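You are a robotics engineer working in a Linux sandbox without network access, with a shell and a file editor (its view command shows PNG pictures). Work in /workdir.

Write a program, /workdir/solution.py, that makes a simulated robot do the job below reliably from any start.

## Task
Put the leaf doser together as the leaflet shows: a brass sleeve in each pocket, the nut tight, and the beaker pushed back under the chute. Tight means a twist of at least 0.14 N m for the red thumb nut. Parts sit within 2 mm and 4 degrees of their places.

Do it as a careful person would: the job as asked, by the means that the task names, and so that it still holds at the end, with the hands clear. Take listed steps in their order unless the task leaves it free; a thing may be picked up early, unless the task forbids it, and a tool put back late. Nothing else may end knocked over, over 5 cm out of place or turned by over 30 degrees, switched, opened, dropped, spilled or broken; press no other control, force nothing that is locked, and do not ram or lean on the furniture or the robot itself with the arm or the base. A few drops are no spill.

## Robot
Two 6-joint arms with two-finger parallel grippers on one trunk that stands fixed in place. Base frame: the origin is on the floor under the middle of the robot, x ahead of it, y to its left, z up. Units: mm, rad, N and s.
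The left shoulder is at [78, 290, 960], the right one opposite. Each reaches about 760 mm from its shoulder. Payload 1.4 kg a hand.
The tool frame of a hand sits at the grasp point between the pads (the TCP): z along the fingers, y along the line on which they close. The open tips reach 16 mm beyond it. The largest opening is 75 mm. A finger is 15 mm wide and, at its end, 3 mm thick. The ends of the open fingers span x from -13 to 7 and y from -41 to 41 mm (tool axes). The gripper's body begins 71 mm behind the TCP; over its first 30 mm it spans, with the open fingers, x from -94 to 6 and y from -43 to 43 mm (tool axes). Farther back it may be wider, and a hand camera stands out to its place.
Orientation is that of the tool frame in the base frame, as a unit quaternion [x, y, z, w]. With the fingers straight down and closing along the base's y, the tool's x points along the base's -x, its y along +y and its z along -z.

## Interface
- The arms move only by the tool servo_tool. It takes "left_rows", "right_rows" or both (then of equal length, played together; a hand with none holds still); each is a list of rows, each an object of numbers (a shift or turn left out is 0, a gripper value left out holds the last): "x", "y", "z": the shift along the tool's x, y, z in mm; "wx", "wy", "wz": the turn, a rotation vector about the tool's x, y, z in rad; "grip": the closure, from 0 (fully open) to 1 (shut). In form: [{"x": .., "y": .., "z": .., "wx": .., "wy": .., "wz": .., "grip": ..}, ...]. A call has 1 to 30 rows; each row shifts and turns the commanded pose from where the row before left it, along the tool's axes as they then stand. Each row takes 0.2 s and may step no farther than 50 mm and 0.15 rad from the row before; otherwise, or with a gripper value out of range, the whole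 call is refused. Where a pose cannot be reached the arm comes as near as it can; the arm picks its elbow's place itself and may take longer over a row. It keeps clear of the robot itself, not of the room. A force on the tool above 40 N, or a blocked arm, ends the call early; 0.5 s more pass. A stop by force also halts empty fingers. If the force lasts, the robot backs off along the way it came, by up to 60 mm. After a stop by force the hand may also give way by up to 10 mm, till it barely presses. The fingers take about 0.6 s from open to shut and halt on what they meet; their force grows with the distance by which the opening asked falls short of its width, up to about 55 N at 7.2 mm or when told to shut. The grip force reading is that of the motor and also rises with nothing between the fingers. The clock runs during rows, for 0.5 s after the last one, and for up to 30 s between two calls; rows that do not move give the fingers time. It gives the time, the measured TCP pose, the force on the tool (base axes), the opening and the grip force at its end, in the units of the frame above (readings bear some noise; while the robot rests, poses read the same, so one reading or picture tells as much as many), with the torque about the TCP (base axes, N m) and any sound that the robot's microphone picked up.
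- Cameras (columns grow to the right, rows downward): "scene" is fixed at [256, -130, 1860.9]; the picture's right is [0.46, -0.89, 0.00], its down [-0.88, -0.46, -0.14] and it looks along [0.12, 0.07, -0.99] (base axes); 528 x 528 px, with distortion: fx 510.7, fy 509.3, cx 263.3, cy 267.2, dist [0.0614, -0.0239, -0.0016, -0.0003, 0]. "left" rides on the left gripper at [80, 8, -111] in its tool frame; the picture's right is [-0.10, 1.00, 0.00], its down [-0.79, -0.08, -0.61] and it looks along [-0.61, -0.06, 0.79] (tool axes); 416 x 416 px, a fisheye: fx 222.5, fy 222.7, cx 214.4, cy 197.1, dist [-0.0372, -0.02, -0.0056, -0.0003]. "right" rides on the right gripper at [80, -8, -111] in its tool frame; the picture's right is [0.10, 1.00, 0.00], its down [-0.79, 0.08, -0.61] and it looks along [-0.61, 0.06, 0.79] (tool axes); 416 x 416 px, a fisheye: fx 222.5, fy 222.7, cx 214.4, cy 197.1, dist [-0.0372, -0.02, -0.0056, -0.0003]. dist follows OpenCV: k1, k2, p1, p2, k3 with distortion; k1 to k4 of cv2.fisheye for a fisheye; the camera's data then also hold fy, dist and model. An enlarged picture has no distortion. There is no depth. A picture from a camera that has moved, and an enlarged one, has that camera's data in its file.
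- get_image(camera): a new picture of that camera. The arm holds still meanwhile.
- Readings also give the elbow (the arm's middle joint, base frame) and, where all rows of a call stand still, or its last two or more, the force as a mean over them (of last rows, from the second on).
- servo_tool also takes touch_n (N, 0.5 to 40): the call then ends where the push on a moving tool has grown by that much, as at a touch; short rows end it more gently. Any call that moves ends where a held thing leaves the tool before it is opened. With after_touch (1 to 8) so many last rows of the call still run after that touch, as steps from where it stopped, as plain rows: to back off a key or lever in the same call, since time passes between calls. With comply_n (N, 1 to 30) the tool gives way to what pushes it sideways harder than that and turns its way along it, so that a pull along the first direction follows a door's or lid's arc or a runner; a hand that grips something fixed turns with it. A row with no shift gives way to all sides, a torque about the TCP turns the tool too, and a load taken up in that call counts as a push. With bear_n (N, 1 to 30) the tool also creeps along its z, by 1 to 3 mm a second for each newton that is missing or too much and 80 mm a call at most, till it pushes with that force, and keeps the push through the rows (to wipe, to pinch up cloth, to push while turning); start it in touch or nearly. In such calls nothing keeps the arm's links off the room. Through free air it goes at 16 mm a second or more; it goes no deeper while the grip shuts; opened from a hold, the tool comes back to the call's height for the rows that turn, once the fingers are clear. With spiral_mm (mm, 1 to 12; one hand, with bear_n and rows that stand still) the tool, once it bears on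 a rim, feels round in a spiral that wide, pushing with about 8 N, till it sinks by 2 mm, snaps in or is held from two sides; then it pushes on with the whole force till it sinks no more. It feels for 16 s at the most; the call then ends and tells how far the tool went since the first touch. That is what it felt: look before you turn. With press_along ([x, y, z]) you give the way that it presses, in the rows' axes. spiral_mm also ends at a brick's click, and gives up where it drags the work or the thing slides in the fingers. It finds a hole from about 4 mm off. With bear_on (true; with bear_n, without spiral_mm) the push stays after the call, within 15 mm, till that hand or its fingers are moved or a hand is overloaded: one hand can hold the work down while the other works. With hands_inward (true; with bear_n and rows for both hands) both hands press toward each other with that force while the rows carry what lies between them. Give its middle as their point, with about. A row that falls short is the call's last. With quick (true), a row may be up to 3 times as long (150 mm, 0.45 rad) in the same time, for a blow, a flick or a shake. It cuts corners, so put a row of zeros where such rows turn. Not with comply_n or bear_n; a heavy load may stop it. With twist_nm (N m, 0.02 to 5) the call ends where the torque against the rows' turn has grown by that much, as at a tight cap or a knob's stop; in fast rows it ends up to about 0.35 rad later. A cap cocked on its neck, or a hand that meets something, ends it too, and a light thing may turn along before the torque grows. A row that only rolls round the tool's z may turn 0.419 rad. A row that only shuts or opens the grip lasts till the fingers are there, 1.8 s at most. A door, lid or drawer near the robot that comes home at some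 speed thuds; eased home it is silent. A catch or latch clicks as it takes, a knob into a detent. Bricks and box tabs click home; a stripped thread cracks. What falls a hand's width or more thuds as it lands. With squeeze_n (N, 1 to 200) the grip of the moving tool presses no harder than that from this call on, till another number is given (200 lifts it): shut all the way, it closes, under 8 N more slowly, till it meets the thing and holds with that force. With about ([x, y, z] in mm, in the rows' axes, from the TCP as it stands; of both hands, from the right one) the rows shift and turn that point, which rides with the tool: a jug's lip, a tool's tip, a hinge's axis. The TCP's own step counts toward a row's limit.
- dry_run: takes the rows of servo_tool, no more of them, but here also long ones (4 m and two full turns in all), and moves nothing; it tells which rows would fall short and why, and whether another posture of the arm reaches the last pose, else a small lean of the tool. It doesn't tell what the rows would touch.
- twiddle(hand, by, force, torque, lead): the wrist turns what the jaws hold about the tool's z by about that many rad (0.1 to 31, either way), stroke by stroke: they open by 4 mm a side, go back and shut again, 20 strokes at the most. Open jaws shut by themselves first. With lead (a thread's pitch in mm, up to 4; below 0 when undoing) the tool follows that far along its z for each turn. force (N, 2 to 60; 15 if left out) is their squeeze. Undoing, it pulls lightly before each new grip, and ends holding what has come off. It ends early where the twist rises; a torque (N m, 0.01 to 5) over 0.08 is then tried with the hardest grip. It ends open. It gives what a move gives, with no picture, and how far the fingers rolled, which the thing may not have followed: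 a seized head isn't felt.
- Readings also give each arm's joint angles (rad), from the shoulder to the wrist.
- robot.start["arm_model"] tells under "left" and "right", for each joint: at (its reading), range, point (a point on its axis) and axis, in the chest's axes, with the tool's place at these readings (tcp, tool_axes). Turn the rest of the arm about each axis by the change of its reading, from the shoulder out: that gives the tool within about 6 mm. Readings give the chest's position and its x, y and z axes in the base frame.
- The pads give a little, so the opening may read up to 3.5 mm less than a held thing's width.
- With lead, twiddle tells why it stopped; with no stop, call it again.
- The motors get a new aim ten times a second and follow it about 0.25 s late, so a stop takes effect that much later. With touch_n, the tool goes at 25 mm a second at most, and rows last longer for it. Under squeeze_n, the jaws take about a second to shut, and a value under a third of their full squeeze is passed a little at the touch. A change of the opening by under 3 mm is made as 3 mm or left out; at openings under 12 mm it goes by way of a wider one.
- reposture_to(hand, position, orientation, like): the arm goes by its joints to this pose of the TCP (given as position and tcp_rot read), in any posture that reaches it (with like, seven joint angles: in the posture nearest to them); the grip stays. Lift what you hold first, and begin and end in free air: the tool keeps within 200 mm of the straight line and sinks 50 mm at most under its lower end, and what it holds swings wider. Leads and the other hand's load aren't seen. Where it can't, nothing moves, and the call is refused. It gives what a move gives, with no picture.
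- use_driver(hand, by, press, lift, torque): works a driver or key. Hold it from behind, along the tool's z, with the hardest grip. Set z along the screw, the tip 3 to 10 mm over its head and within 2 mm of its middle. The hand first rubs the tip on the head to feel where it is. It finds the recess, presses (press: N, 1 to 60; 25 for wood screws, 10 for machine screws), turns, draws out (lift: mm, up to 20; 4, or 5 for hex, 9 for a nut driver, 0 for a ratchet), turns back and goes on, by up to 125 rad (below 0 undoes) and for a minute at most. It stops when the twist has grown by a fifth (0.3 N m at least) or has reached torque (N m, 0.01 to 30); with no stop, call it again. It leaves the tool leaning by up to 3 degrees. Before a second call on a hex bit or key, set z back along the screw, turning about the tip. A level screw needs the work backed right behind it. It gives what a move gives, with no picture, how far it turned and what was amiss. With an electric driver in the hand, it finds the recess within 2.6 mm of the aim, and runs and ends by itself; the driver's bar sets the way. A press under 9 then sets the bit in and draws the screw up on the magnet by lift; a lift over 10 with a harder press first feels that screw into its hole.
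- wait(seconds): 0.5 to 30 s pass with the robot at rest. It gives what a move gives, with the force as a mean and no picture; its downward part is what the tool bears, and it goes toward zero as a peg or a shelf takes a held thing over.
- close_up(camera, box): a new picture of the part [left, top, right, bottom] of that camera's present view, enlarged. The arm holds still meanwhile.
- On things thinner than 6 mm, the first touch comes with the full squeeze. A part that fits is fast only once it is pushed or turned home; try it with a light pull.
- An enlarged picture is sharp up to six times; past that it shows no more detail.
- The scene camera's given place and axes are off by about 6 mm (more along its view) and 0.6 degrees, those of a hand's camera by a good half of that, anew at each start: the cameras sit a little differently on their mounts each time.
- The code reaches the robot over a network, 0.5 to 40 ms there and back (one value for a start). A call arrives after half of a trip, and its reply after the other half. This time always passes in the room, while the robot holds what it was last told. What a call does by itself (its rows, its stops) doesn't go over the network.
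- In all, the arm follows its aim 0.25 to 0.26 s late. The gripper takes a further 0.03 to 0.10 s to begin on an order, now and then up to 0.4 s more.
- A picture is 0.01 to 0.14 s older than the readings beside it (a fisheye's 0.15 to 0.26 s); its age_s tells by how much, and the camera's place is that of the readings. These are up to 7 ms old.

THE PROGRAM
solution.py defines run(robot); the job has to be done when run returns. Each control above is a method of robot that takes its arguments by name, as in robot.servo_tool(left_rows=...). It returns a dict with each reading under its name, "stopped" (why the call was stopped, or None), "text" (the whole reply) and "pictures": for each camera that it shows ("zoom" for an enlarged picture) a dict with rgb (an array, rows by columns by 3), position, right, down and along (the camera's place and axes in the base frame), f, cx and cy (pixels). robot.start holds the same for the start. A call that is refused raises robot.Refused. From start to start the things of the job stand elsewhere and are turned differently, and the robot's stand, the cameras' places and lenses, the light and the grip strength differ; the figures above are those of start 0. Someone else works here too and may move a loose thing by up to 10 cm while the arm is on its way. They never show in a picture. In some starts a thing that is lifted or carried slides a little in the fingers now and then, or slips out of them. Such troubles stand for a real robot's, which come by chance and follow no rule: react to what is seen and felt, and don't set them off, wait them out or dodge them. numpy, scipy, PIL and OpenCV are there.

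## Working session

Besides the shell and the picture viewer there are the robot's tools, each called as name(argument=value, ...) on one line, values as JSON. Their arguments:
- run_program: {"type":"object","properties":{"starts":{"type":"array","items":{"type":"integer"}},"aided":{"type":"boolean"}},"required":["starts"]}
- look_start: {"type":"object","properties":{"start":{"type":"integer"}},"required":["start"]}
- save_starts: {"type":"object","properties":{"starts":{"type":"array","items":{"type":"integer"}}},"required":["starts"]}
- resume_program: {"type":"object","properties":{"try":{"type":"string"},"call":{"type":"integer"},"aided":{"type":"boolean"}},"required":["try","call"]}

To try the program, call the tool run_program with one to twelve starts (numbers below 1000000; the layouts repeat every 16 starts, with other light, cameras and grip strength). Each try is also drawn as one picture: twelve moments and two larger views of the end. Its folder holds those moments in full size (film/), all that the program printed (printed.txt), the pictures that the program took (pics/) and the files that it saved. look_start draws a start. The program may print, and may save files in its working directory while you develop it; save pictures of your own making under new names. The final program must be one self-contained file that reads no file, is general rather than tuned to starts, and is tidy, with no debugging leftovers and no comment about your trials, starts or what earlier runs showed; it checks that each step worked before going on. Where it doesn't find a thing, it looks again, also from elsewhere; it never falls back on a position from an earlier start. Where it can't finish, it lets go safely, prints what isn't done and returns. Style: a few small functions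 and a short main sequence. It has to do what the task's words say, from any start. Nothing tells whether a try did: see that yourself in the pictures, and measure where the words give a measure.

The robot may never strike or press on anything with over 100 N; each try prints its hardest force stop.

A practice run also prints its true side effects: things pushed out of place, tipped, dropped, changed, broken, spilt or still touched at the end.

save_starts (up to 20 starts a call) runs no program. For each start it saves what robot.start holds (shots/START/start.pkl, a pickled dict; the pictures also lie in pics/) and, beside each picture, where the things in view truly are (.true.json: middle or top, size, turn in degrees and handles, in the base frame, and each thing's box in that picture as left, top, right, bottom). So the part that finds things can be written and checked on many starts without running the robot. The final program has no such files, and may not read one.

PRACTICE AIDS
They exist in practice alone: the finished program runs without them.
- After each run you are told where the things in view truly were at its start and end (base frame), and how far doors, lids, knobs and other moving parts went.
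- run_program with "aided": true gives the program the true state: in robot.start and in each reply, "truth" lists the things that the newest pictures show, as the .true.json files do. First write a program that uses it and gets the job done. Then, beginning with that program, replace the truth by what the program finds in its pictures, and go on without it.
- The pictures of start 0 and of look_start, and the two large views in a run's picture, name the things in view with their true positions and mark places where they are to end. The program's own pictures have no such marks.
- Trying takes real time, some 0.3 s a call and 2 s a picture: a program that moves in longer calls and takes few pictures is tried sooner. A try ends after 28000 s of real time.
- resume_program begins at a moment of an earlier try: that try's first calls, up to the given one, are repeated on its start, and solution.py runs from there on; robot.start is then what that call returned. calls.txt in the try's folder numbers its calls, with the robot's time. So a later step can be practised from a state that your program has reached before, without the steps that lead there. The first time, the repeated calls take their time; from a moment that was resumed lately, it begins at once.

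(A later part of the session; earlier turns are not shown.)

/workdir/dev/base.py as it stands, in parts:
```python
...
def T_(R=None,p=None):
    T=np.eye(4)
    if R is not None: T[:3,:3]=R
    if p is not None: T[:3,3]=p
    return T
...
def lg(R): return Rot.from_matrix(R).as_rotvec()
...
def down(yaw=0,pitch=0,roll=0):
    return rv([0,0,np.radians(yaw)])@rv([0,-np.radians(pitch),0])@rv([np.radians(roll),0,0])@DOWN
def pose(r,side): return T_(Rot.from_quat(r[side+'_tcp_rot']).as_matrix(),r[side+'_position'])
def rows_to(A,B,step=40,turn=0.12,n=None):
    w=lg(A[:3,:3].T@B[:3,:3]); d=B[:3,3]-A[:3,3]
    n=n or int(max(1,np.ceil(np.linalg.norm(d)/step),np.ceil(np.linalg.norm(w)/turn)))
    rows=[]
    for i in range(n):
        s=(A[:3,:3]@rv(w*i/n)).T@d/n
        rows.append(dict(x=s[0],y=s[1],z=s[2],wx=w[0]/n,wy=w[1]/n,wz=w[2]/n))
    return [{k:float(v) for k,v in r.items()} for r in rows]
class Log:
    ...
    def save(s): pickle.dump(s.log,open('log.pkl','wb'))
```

```bash
cd /workdir; head -78 runs/004_start0/printed.txt | cut -c1-130; ls runs/004_start0
```

```text
/workdir/runs/004_start0
 1.7 cmd [330. 330. 980.] err [-0.6  0.8 -1.4] [0.56 1.05 0.16] F [1.9, -0.7, 1.5] [0.1, 0.01, 0.05] None [] 1.5
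time_s: 1.7
left_position: [329.4, 330.8, 978.6]
left_tcp_rot: [-0.001, 0.997, 0.005, 0.078]
left_contact_force: [1.9, -0.7, 1.5]
left_torque: [0.1, 0.01, 0.05]
left_finger_gap: 74.9
left_gripper_force: 0.1
left_joint angles: [-0.101, 0.016, 0.0, 1.799, 1.168, 1.564, -0.098]
left_elbow: [83.8, 301.9, 1223.8]
right_position: [259.1, -84.2, 1013.7]
right_tcp_rot: [-0.002, 1.0, 0.009, 0.0]
right_contact_force: [0.4, 0.6, -0.1]
right_torque: [0.01, 0.01, 0.02]
right_finger_gap: 74.9
right_gripper_force: 0.1
right_joint angles: [0.721, 0.202, 0.0, 1.47, 1.461, 1.559, 0.717]
right_elbow: [115.0, -252.0, 1219.1]
left joints allow a turn about the tool's z of: [2.094, -2.269]
chest position: [-0.2, 0.0, 959.9]
chest axes: [[1.0, 0.0, 0.0], [0.0, 1.0, 0.0], [0.0, 0.0, 1.0]]
 3.5 cmd [400. -70. 950.] err [-0.2 -0.8  6.8] [ 0.06 -0.14 -0.09] F [-1.7, 0.2, 0.6] [-0.06, 0.06, -0.01] None [] 1.3
zero 4.2 cmd [400. -70. 950.] err [-0.3 -1.   6.9] [ 0.09 -0.25 -0.1 ] F [-0.9, -0.1, 1.0] [-0.05, 0.02, -0.04] None [] 0.5
zero 4.9 cmd [400. -70. 950.] err [-0.3 -1.   6.8] [ 0.09 -0.25 -0.1 ] F [-0.9, 0.7, 1.7] [-0.04, 0.03, -0.02] None [] 0.6
zero 5.7 cmd [400. -70. 950.] err [-0.3 -1.1  6.8] [ 0.09 -0.25 -0.1 ] F [-0.6, 0.1, 0.5] [-0.06, 0.03, -0.01] None [] 0.6
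ax0 6.4 cmd [401. -70. 950.] err [-1.2 -1.1  6.7] [ 0.09 -0.25 -0.1 ] F [-0.5, 1.3, 0.8] [-0.04, 0.05, -0.08] None [] 1.0
ax0 7.1 cmd [402. -70. 950.] err [-1.5 -0.8  5.6] [ 0.09 -0.25 -0.1 ] F [-0.8, 0.3, 1.6] [-0.05, 0.01, -0.01] None [] 0.6
ax0 7.8 cmd [403. -70. 950.] err [-2.  -0.4  4.8] [-0.02 -0.28 -0.12] F [-0.2, -0.3, 0.0] [0.0, 0.04, -0.01] None [] 0.6
ax0 8.6 cmd [404. -70. 950.] err [-2.9 -0.7  4. ] [-0.08 -0.04 -0.14] F [-1.6, -0.2, -0.1] [-0.02, 0.06, -0.02] None [] 0.6
ax0 9.3 cmd [405. -70. 950.] err [-4.  -0.5  2.5] [-0.25  0.15 -0.15] F [-1.3, -1.2, 0.0] [0.0, 0.03, -0.03] None [] 0.6
ax0 10.0 cmd [406. -70. 950.] err [-5.  -0.5  2.5] [-0.25  0.15 -0.15] F [-2.1, -0.7, -0.9] [-0.02, 0.06, -0.03] None [] 0.6
ax0 10.8 cmd [405. -70. 950.] err [-3.9 -0.5  2.5] [-0.25  0.15 -0.15] F [-2.6, -0.2, -0.5] [-0.04, 0.04, -0.05] None [] 0.6
ax0 11.5 cmd [404. -70. 950.] err [-3.1 -0.3  2.6] [-0.25  0.15 -0.15] F [-1.4, -0.2, -0.8] [-0.04, 0.0, 0.02] None [] 1.1
ax0 12.2 cmd [403. -70. 950.] err [-2.2 -0.2  2.6] [-0.11  0.07 -0.13] F [0.4, 0.4, 1.5] [-0.04, 0.06, -0.02] None [] 0.6
ax0 12.9 cmd [402. -70. 950.] err [-1.  -0.2  2.5] [-0.11  0.07 -0.13] F [-1.1, 0.2, 0.7] [-0.02, 0.03, 0.01] None [] 0.6
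ax0 13.7 cmd [401. -70. 950.] err [-0.5  0.4  2.5] [-0.13  0.05  0.01] F [0.5, -0.3, 0.6] [-0.02, 0.0, 0.03] None [] 0.6
ax0 14.4 cmd [400. -70. 950.] err [ 0.1 -0.4  1. ] [-0.27  0.15 -0.04] F [1.6, 0.9, 0.1] [-0.02, 0.03, 0.0] None [] 0.5
ax0 15.1 cmd [399. -70. 950.] err [0.5 0.  0.4] [-0.21  0.28  0.1 ] F [0.7, 1.4, 0.4] [-0.04, 0.01, 0.01] None [] 0.6
ax0 15.8 cmd [398. -70. 950.] err [ 0.4 -0.3 -1.1] [-0.35  0.36  0.08] F [1.2, 0.1, 1.4] [-0.02, 0.08, 0.03] None [] 0.5
ax0 16.6 cmd [397. -70. 950.] err [ 0.3 -0.7 -3. ] [-0.54  0.66  0.08] F [1.2, 0.6, 0.5] [0.0, 0.06, 0.0] None [] 1.0
ax0 17.3 cmd [396. -70. 950.] err [ 0.9 -0.6 -3.2] [-0.54  0.66  0.08] F [3.6, 2.0, 1.4] [-0.02, 0.01, 0.01] None [] 0.6
ax0 18.0 cmd [397. -70. 950.] err [ 0.  -0.7 -3.3] [-0.43  0.69  0.1 ] F [1.7, 1.1, 1.1] [0.01, 0.02, 0.03] None [] 0.6
ax0 18.8 cmd [398. -70. 950.] err [-0.9 -0.7 -3.4] [-0.43  0.69  0.1 ] F [1.4, 1.3, -0.2] [-0.03, 0.04, 0.03] None [] 0.6
ax0 19.5 cmd [399. -70. 950.] err [-1.6 -1.1 -3.3] [-0.52  0.66 -0.03] F [0.3, -0.2, -0.7] [-0.03, 0.05, 0.01] None [] 0.6
ax0 20.2 cmd [400. -70. 950.] err [-2.3 -1.4 -3.2] [-0.52  0.66 -0.03] F [-0.6, -1.2, -0.5] [-0.05, -0.01, 0.0] None [] 0.6
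ax1 20.9 cmd [400. -69. 950.] err [-2.5 -2.1 -3.2] [-0.52  0.66 -0.03] F [-1.1, -0.8, -0.9] [-0.01, -0.03, 0.0] None [] 0.5
ax1 21.7 cmd [400. -68. 950.] err [-2.8 -2.9 -2.9] [-0.43  0.69  0.1 ] F [-1.3, -0.2, -0.8] [0.02, 0.01, 0.01] None [] 0.9
ax1 22.4 cmd [400. -67. 950.] err [-2.9 -3.6 -2.8] [-0.43  0.69  0.1 ] F [-1.6, -0.8, 0.1] [-0.01, 0.02, 0.03] None [] 0.7
ax1 23.1 cmd [400. -66. 950.] err [-2.1 -3.  -1.3] [-0.33  0.36 -0.03] F [-1.3, -1.8, -0.8] [-0.01, 0.0, 0.05] None [] 0.4
ax1 23.9 cmd [400. -65. 950.] err [-1.8 -3.2 -0.7] [-0.22  0.39 -0.01] F [-1.5, -1.7, -1.7] [0.0, -0.01, 0.01] None [] 0.5
ax1 24.6 cmd [400. -64. 950.] err [-2.2 -3.5 -0.6] [-0.19  0.28 -0.01] F [-2.5, -1.4, -1.1] [0.01, 0.01, 0.04] None [] 0.4
ax1 25.3 cmd [400. -65. 950.] err [-2.  -2.7 -0.6] [-0.19  0.28 -0.01] F [-2.0, -1.4, -1.2] [0.01, 0.01, 0.03] None [] 0.4
ax1 26.0 cmd [400. -66. 950.] err [-1.8 -2.  -0.5] [-0.19  0.28 -0.01] F [-1.4, -0.7, -1.3] [0.0, 0.05, -0.03] None [] 0.4
ax1 26.8 cmd [400. -67. 950.] err [-1.8 -1.  -0.5] [-0.19  0.28 -0.01] F [-0.3, -0.6, -0.6] [0.01, 0.01, 0.02] None [] 0.9
ax1 27.5 cmd [400. -68. 950.] err [-1.7  0.  -0.6] [-0.19  0.28 -0.01] F [0.1, 0.5, -0.2] [-0.03, 0.02, -0.05] None [] 0.5
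ax1 28.2 cmd [400. -69. 950.] err [-1.3  0.5 -0.6] [-0.17  0.29 -0.12] F [0.0, 0.1, 0.6] [-0.05, 0.03, -0.03] None [] 0.5
ax1 28.9 cmd [400. -70. 950.] err [-1.1  1.  -0.8] [-0.15  0.29 -0.23] F [2.1, 1.9, 0.3] [-0.04, 0.04, -0.01] None [] 0.5
ax1 29.7 cmd [400. -71. 950.] err [-1.2  1.6 -1.2] [-0.18  0.4  -0.23] F [1.6, 1.6, 1.2] [-0.07, 0.01, -0.04] None [] 0.4
ax1 30.4 cmd [400. -72. 950.] err [-1.3  1.4 -1.7] [-0.2   0.4  -0.12] F [0.7, 1.5, 0.8] [-0.02, 0.08, -0.03] None [] 0.4
ax1 31.1 cmd [400. -73. 950.] err [-1.1  1.3 -1.9] [-0.43  0.47 -0.29] F [2.6, 1.2, 0.7] [0.0, 0.07, -0.07] None [] 0.6
ax1 31.9 cmd [400. -74. 950.] err [-0.8  1.4 -2.5] [-0.46  0.58 -0.28] F [3.6, 3.4, 1.0] [0.0, 0.05, -0.06] None [] 0.8
ax1 32.6 cmd [400. -73. 950.] err [-1.3  0.5 -3. ] [-0.57  0.55 -0.3 ] F [2.3, 1.9, 1.1] [-0.03, 0.05, -0.02] None [] 0.4
ax1 33.3 cmd [400. -72. 950.] err [-1.3 -0.5 -3. ] [-0.57  0.55 -0.3 ] F [0.4, 0.2, -0.3] [-0.01, 0.05, -0.02] None [] 0.5
ax1 34.0 cmd [400. -71. 950.] err [-1.8 -1.1 -3.1] [-0.59  0.55 -0.19] F [0.5, 0.6, -0.2] [-0.02, 0.01, -0.04] None [] 0.4
ax1 34.8 cmd [400. -70. 950.] err [-2.1 -1.8 -3. ] [-0.49  0.55 -0.04] F [0.5, -0.2, -0.4] [0.02, 0.04, 0.0] None [] 0.4
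ax2 35.5 cmd [400. -70. 951.] err [-2.1 -1.7 -4. ] [-0.39  0.58 -0.02] F [0.8, -0.3, 0.1] [-0.03, 0.02, 0.0] None [] 0.5
ax2 36.2 cmd [400. -70. 952.] err [-2.2 -1.6 -4.9] [-0.49  0.55 -0.04] F [0.0, 0.0, 0.4] [-0.04, 0.01, 0.01] None [] 0.5
ax2 37.0 cmd [400. -70. 953.] err [-2.1 -1.4 -5.7] [-0.39  0.58 -0.02] F [-0.3, 0.0, -0.6] [0.02, -0.02, 0.01] None [] 0.9
ax2 37.7 cmd [400. -70. 954.] err [-1.9 -1.2 -6.4] [-0.39  0.58 -0.02] F [-0.6, -0.7, -1.1] [0.02, -0.02, 0.03] None [] 0.4
ax2 38.4 cmd [400. -70. 955.] err [-1.6 -1.6 -7. ] [-0.34  0.48 -0.13] F [-2.2, -0.1, -1.5] [-0.01, -0.05, 0.0] None [] 0.3
ax2 39.1 cmd [400. -70. 956.] err [-0.6 -0.5 -6. ] [-0.3   0.25 -0.03] F [-0.9, -0.6, -1.5] [0.04, -0.08, 0.02] None [] 0.4
ax2 39.9 cmd [400. -70. 955.] err [-0.6 -0.5 -5. ] [-0.3   0.25 -0.03] F [-0.4, 0.7, -0.6] [0.01, 0.02, -0.01] None [] 0.5
ax2 40.6 cmd [400. -70. 954.] err [-0.6 -0.3 -4. ] [-0.3   0.25 -0.03] F [-1.9, 0.3, -0.8] [0.01, 0.0, 0.01] None [] 0.5
ax2 41.3 cmd [400. -70. 953.] err [-0.6 -0.3 -2.9] [-0.3   0.25 -0.03] F [0.1, -1.5, -1.3] [0.01, -0.04, 0.03] None [] 0.4
ax2 42.1 cmd [400. -70. 952.] err [-0.4 -0.6 -1.9] [-0.25  0.15 -0.15] F [0.2, -0.1, -0.4] [0.04, 0.0, 0.0] None [] 0.8
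ax2 42.8 cmd [400. -70. 951.] err [-0.3 -0.8 -1. ] [-0.25  0.15 -0.15] F [0.2, 0.8, -0.4] [-0.03, 0.04, 0.05] None [] 0.4
ax2 43.5 cmd [400. -70. 950.] err [-0.3 -0.7 -0.1] [-0.25  0.15 -0.15] F [1.1, 1.3, 1.3] [-0.02, -0.02, 0.02] None [] 0.4
calls.txt
film
film.png
log.pkl
pics
printed.txt
solution.py
```

```bash
cd /workdir; ls runs/004_start0/pics; cat runs/004_start0/pics/*zoom.json; python3 -c "
import cv2,glob,numpy as np
f=sorted(glob.glob('runs/004_start0/pics/*.png'))[3:]
a=[cv2.imread(x) for x in f]
cv2.imwrite('pics/a.png',cv2.resize(np.hstack(a),None,fx=1.6,fy=1.6,interpolation=cv2.INTER_CUBIC))
"
```

```text
000_left.json
000_left.png
000_right.json
000_right.png
000_scene.json
000_scene.png
075_right.json
075_right.png
076_zoom.json
076_zoom.png
{"position": [305.8, -134.2, 1025.2], "right": [-0.5744, 0.8179, -0.0347], "down": [0.4254, 0.3345, 0.841], "along": [0.6994, 0.4683, -0.54], "f": 543.8, "cx": 205.9, "cy": 273.2, "age_s": 0.196}
```

View /workdir/pics/a.png

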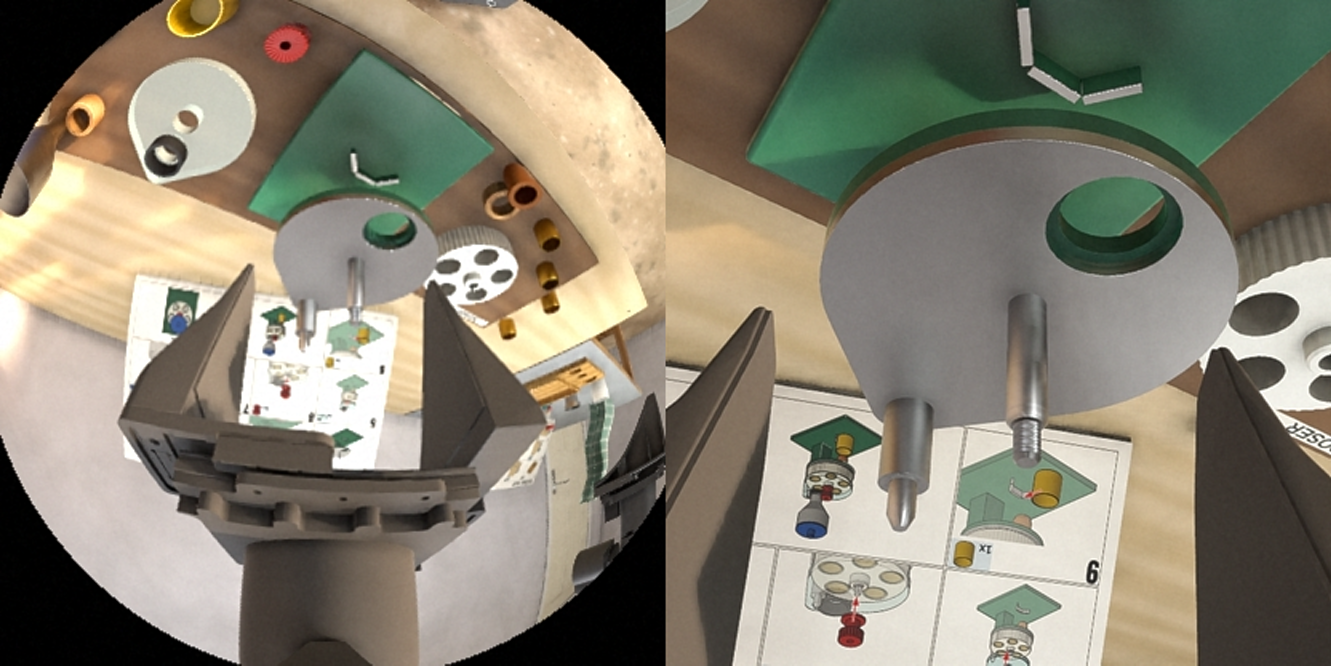

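```bash
cd /workdir; cat >> dev/base.py <<'E'

LIM=np.array([[-2.58,2.58],[-1.535,2.059],[0.035,3.054],[-1.535,1.535],[-1.535,1.535],[-2.059,2.059]])
SIDE={'left':1,'right':-1}
UP,FX,FZ,WR,TZ,TX=264.,245.,60.,74.1,166.3,44.
TOOL=np.array([[0,0,1.],[0,1,0],[-1,0,0]])
def rx(a): c,s=np.cos(a),np.sin(a); return np.array([[1,0,0],[0,c,-s],[0,s,c]])
def ry(a): c,s=np.cos(a),np.sin(a); return np.array([[c,0,s],[0,1,0],[-s,0,c]])
def rz(a): c,s=np.cos(a),np.sin(a); return np.array([[c,-s,0],[s,c,0],[0,0,1]])
def fk(side,q):
    R=rz(q[0]); p=np.array([60,300*SIDE[side],960.])+R@[20,0,0]
    R=R@ry(q[1]); p=p+R@[0,0,UP]
    R=R@ry(q[2]-np.pi/2); p=p+R@[FX,0,FZ]
    R=R@ry(q[3]); p=p+R@[WR,0,0]
    R=R@rz(q[4])@rx(q[5])@TOOL
    return T_(R,p+R@[TX,0,TZ])
def ik(side,T):
    R=T[:3,:3]; w=T[:3,3]-R@[TX,0,TZ]-[60,300*SIDE[side],960.]
    q0=np.arctan2(w[1],w[0]); M=rz(-q0)@R@TOOL.T
    bend=np.arctan2(-M[2,0],M[0,0]); q4=np.arcsin(np.clip(M[1,0],-1,1)); q5=np.arctan2(-M[1,2],M[1,1])
    r=np.hypot(w[0],w[1])-20-WR*np.cos(bend); h=w[2]+WR*np.sin(bend)
    F=np.hypot(FX,FZ); c=(r*r+h*h-UP*UP-F*F)/(2*UP*F)
    if abs(c)>1: return None
    e=np.arccos(c); q1=np.arctan2(r,h)-np.arctan2(F*np.sin(e),UP+F*c); q2=e+np.arctan2(FZ,FX)
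    return np.array([q0,q1,q2,bend-q1-q2+np.pi/2,q4,q5])
def jread(r,side):
    q=np.array(r[side+'_joint angles'])[[0,1,3,4,5,6]]; s=SIDE[side]
    return np.array([-s*q[0],q[1],q[2],q[3],s*(q[4]-np.pi/2),-s*q[5]])
def reach(side,T,m=0.03):
    q=ik(side,T)
    return q is not None and (q>LIM[:,0]+m).all() and (q<LIM[:,1]-m).all() and q[2]>0.45
def campose(p): 
    R=np.array([p['right'],p['down'],p['along']]).T
    return T_(Rot.from_matrix(R).as_matrix(),p['position'])
def project(p,X):
    X=np.atleast_2d(X); m=p.get('model'); fy=p.get('fy',p['f'])
    if m=='fisheye':
        r=np.hypot(X[:,0],X[:,1])+1e-9; t=np.arctan2(r,X[:,2]); k=p['dist']; t2=t*t
        u=X[:,:2]*(t*(1+t2*(k[0]+t2*(k[1]+t2*(k[2]+t2*k[3]))))/r)[:,None]
    else:
        u=X[:,:2]/X[:,2:]
        if m=='radial':
            k=p['dist']; r2=(u*u).sum(1); x,y=u.T
            u=u*(1+r2*(k[0]+r2*(k[1]+r2*k[4])))[:,None]+np.c_[2*k[2]*x*y+k[3]*(r2+2*x*x),k[2]*(r2+2*y*y)+2*k[3]*x*y]
    return u*[p['f'],fy]+[p['cx'],p['cy']]
def app(T,X): return np.asarray(X)@T[:3,:3].T+T[:3,3]
inv=np.linalg.inv
E
cat > dev/t3.py <<'E'
import sys; sys.path.insert(0,'dev')
from base import *
L=pickle.load(open('runs/004_start0/log.pkl','rb'))
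E=[]
for n,kw,r in L:
    if 'left_position' in r:
        for s in SIDE:
            q=jread(r,s); T=fk(s,q); M=pose(r,s)
            E.append(np.r_[T[:3,3]-M[:3,3],np.degrees(lg(T[:3,:3]@M[:3,:3].T)),1000*(ik(s,M)-q)])
E=np.array(E);print(E.mean(0),E.std(0))
for i in range(16):
    r=pickle.load(open(f'shots/{i}/start.pkl','rb'))
    for s in SIDE:
        q=jread(r,s); T=fk(s,q); M=pose(r,s)
        C=inv(M)@campose(r['pictures'][s])
        if i<4: print(i,s,T[:3,3]-M[:3,3],np.degrees(lg(T[:3,:3]@M[:3,:3].T)),C[:3,3],np.round(C[:3,:3].T,3).tolist(),r['pictures'][s]['cx'],r['pictures'][s]['dist'])
E
python3 dev/t3.py
cat > solution.py <<'E'
import sys; sys.path.insert(0,'/workdir/dev')
from base import *
def run(robot):
    robot=Log(robot)
    cmd={s:pose(robot.start,s) for s in SIDE}
    mount={s:inv(cmd[s])@campose(robot.start['pictures'][s]) for s in SIDE}
    last={}
    def go(side,T,**kw):
        rows=rows_to(cmd[side],T)
        r=robot.servo_tool(**{side+'_rows':rows},**kw); cmd[side]=T; last['r']=r
        if r['stopped']: print(r['stopped'])
        return r
    def zoom(side,c,rad):
        C=pose(last['r'],side)@mount[side]; X=app(inv(C),c); p=robot.start['pictures'][side]
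        u=project(p,X)[0]; h=rad/np.linalg.norm(X)*p['f']
        b=[int(max(0,u[0]-h)),int(max(0,u[1]-h)),int(min(415,u[0]+h)),int(min(415,u[1]+h))]
        robot.close_up(camera=side,box=b)
    def look(side,c,rad,yaw,pitch,off):
        R=down(yaw,pitch); T=T_(R,np.array(c)-R@off)
        print(side,c,reach(side,T))
        if not reach(side,T): return
        U=cmd[side].copy()
        if np.linalg.norm(U[:2,3]-T[:2,3])>60:
            U[2,3]=max(U[2,3],930); go(side,U); U=T.copy(); U[2,3]=max(T[2,3],930); go(side,U)
        go(side,T)
        robot.get_image(camera=side); zoom(side,c,rad)
    go('left',T_(down(0,20),[330,430,960]))
    go('right',T_(down(0,20),[330,-130,960]))
    for c,rad,views in [([375,-135,756],35,[(0,0),(0,35)]),([371,-210,761],42,[(0,0),(0,35)]),([400,-335,754],60,[(0,0),(0,35)]),([497,-182,754],95,[(0,10),(0,35)]),([530,-333,800],85,[(0,15),(0,45)])]:
        for yaw,pitch in views:
            look('right',c,rad,yaw,pitch,[20,0,rad*.8+35])
    for yaw,pitch,c in [(30,25,[470,-10,860]),(20,60,[470,-10,860]),(50,45,[470,-10,860]),(-10,45,[470,-10,860])]:
        look('right',c,100,yaw,pitch,[0,0,115])
        zoom('right',[485,-10,885],50); zoom('right',[440,-10,845],40); zoom('right',[440,-10,760],60)
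    go('right',T_(down(0,20),[330,-430,960]))
    for c,rad,views in [([358,109,759],38,[(0,0),(0,40)]),([378,206,755],35,[(0,0),(0,35)]),([484,178,761],80,[(0,5),(0,35)])]:
        for yaw,pitch in views:
            look('left',c,rad,yaw,pitch,[20,0,rad*.8+35])
    robot.save()
E
```

```text
[ 0.01 -0.05 -0.   -0.02 -0.04  0.02 -0.26  0.67 -0.81  0.73  0.58  0.27] [0.24 0.21 0.29 0.07 0.06 0.06 0.85 1.02 1.5  1.29 1.05 0.79]
0 left [ 0.3   0.18 -0.02] [-0.05 -0.03  0.01] [  80.33    8.39 -109.88] [[-0.099, 0.995, 0.002], [-0.788, -0.077, -0.611], [-0.608, -0.062, 0.791]] 214.4 [-0.04 -0.02 -0.01 -0.  ]
0 right [-0.29 -0.27 -0.45] [-0.08  0.07  0.  ] [  80.04   -8.3  -111.25] [[0.096, 0.995, 0.0], [-0.788, 0.076, -0.611], [-0.608, 0.058, 0.792]] 214.4 [-0.04 -0.02 -0.01 -0.  ]
1 left [ 0.16  0.15 -0.3 ] [ 0.03 -0.05 -0.11] [  80.84    8.16 -109.68] [[-0.099, 0.995, 0.0], [-0.788, -0.078, -0.611], [-0.608, -0.061, 0.792]] 214.4 [-0.04 -0.02 -0.01 -0.  ]
1 right [ 0.07 -0.16  0.03] [-0.05  0.02 -0.05] [  79.55   -7.04 -111.43] [[0.096, 0.995, 0.0], [-0.788, 0.076, -0.61], [-0.608, 0.059, 0.792]] 214.4 [-0.04 -0.02 -0.01 -0.  ]
2 left [-0.49  0.27  0.02] [-0.02  0.01  0.12] [  80.46    7.94 -110.01] [[-0.097, 0.995, -0.001], [-0.786, -0.077, -0.613], [-0.61, -0.059, 0.79]] 214.4 [-0.04 -0.02 -0.01 -0.  ]
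2 right [0.06 0.01 0.12] [-0.01  0.03 -0.  ] [  80.07   -8.45 -110.74] [[0.097, 0.995, 0.0], [-0.787, 0.077, -0.612], [-0.609, 0.059, 0.791]] 214.4 [-0.04 -0.02 -0.01 -0.  ]
3 left [ 0.08  0.16 -0.33] [0.08 0.04 0.06] [  80.77    7.88 -109.66] [[-0.098, 0.995, -0.002], [-0.788, -0.079, -0.611], [-0.608, -0.058, 0.792]] 214.4 [-0.04 -0.02 -0.01 -0.  ]
3 right [-0.28 -0.32 -0.  ] [-0.   -0.05  0.06] [  79.27   -8.06 -111.17] [[0.097, 0.995, -0.002], [-0.788, 0.075, -0.611], [-0.608, 0.06, 0.792]] 214.4 [-0.04 -0.02 -0.01 -0.  ]
```

run_program(starts=[0])

```text
start 0: the program ran to its end; ended at 61 s after 95 calls; force stops 0; side effects: none; picture: runs/005_start0/film.png
truly, at the start (base frame, mm): copper chute middle [358.0, 109.0, 759.0], turned 41.0 degrees; dosing wheel middle [484.0, 178.0, 761.0], turned -101.0 degrees; brass dosing sleeve middle [378.0, 206.0, 755.0], turned -168.0 degrees; brass dosing sleeve middle [419.0, 281.0, 755.0], turned 20.0 degrees; brass dosing sleeve middle [553.0, 381.0, 745.0], turned -97.0 degrees; brass dosing sleeve middle [455.0, 366.0, 745.0], turned -5.0 degrees; brass dosing sleeve middle [603.0, 239.0, 749.0], turned 157.0 degrees; wheel cover middle [497.0, -182.0, 754.0], turned -98.0 degrees; steel hopper middle [530.0, -333.0, 797.0], turned -66.0 degrees; hopper lid middle [400.0, -335.0, 754.0], turned -176.0 degrees; catch beaker middle [371.0, -210.0, 761.0], turned -90.0 degrees; red thumb nut middle [375.0, -135.0, 756.0], turned -90.0 degrees; doser stand middle [455.0, -10.0, 824.0], turned -90.0 degrees; doser board middle [465.0, -10.0, 745.0], turned -90.0 degrees
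truly, at the end (base frame, mm): copper chute middle [358.0, 109.0, 759.0], turned 41.0 degrees; dosing wheel middle [484.0, 178.0, 761.0], turned -101.0 degrees; brass dosing sleeve middle [378.0, 206.0, 755.0], turned -168.0 degrees; brass dosing sleeve middle [419.0, 281.0, 755.0], turned 20.0 degrees; brass dosing sleeve middle [553.0, 381.0, 745.0], turned -97.0 degrees; brass dosing sleeve middle [455.0, 366.0, 745.0], turned -5.0 degrees; brass dosing sleeve middle [603.0, 239.0, 749.0], turned 157.0 degrees; wheel cover middle [497.0, -182.0, 754.0], turned -98.0 degrees; steel hopper middle [530.0, -333.0, 797.0], turned -66.0 degrees; hopper lid middle [400.0, -335.0, 754.0], turned -176.0 degrees; catch beaker middle [371.0, -210.0, 761.0], turned -90.0 degrees; red thumb nut middle [397.0, -114.0, 756.0], turned -88.0 degrees; doser stand middle [455.0, -10.0, 824.0], turned -90.0 degrees; doser board middle [465.0, -10.0, 745.0], turned -90.0 degrees; leaf doser leaflet middle [810.0, 41.0, 863.0], turned -71.0 degrees
right [375, -135, 756] True
right [375, -135, 756] True
right [371, -210, 761] True
right [371, -210, 761] True
right [400, -335, 754] True
right [400, -335, 754] True
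right [497, -182, 754] True
right [497, -182, 754] True
right [530, -333, 800] True
right [530, -333, 800] True
right [470, -10, 860] True
right [470, -10, 860] True
right [470, -10, 860] True
right [470, -10, 860] True
left [358, 109, 759] True
left [358, 109, 759] True
left [378, 206, 755] True
left [378, 206, 755] True
left [484, 178, 761] True
left [484, 178, 761] True
```

```bash
cd /workdir; cat > dev/mont.py <<'E'
import cv2,numpy as np
def mont(ims,path,cols=4,size=None,bgr=False):
    size=size or ims[0].shape[0]
    ims=[cv2.resize(a,(size,size),interpolation=cv2.INTER_AREA if a.shape[0]>size else cv2.INTER_CUBIC) for a in ims]
    ims+= [ims[0]*0]*(-len(ims)%cols)
    m=np.vstack([np.hstack(ims[i:i+cols]) for i in range(0,len(ims),cols)])
    cv2.imwrite(path,m if bgr else m[:,:,::-1])
E
python3 -c "
import sys; sys.path.insert(0,'dev')
from base import *; from mont import *
L=pickle.load(open('runs/005_start0/log.pkl','rb'))
Z=[r['pictures']['zoom']['rgb'][::-1,::-1] for n,k,r in L if n=='close_up']
print(len(Z))
mont(Z[:10]+Z[26:],'pics/a.png',4)
mont(Z[10:26],'pics/b.png',4)
"
```

```text
32
```

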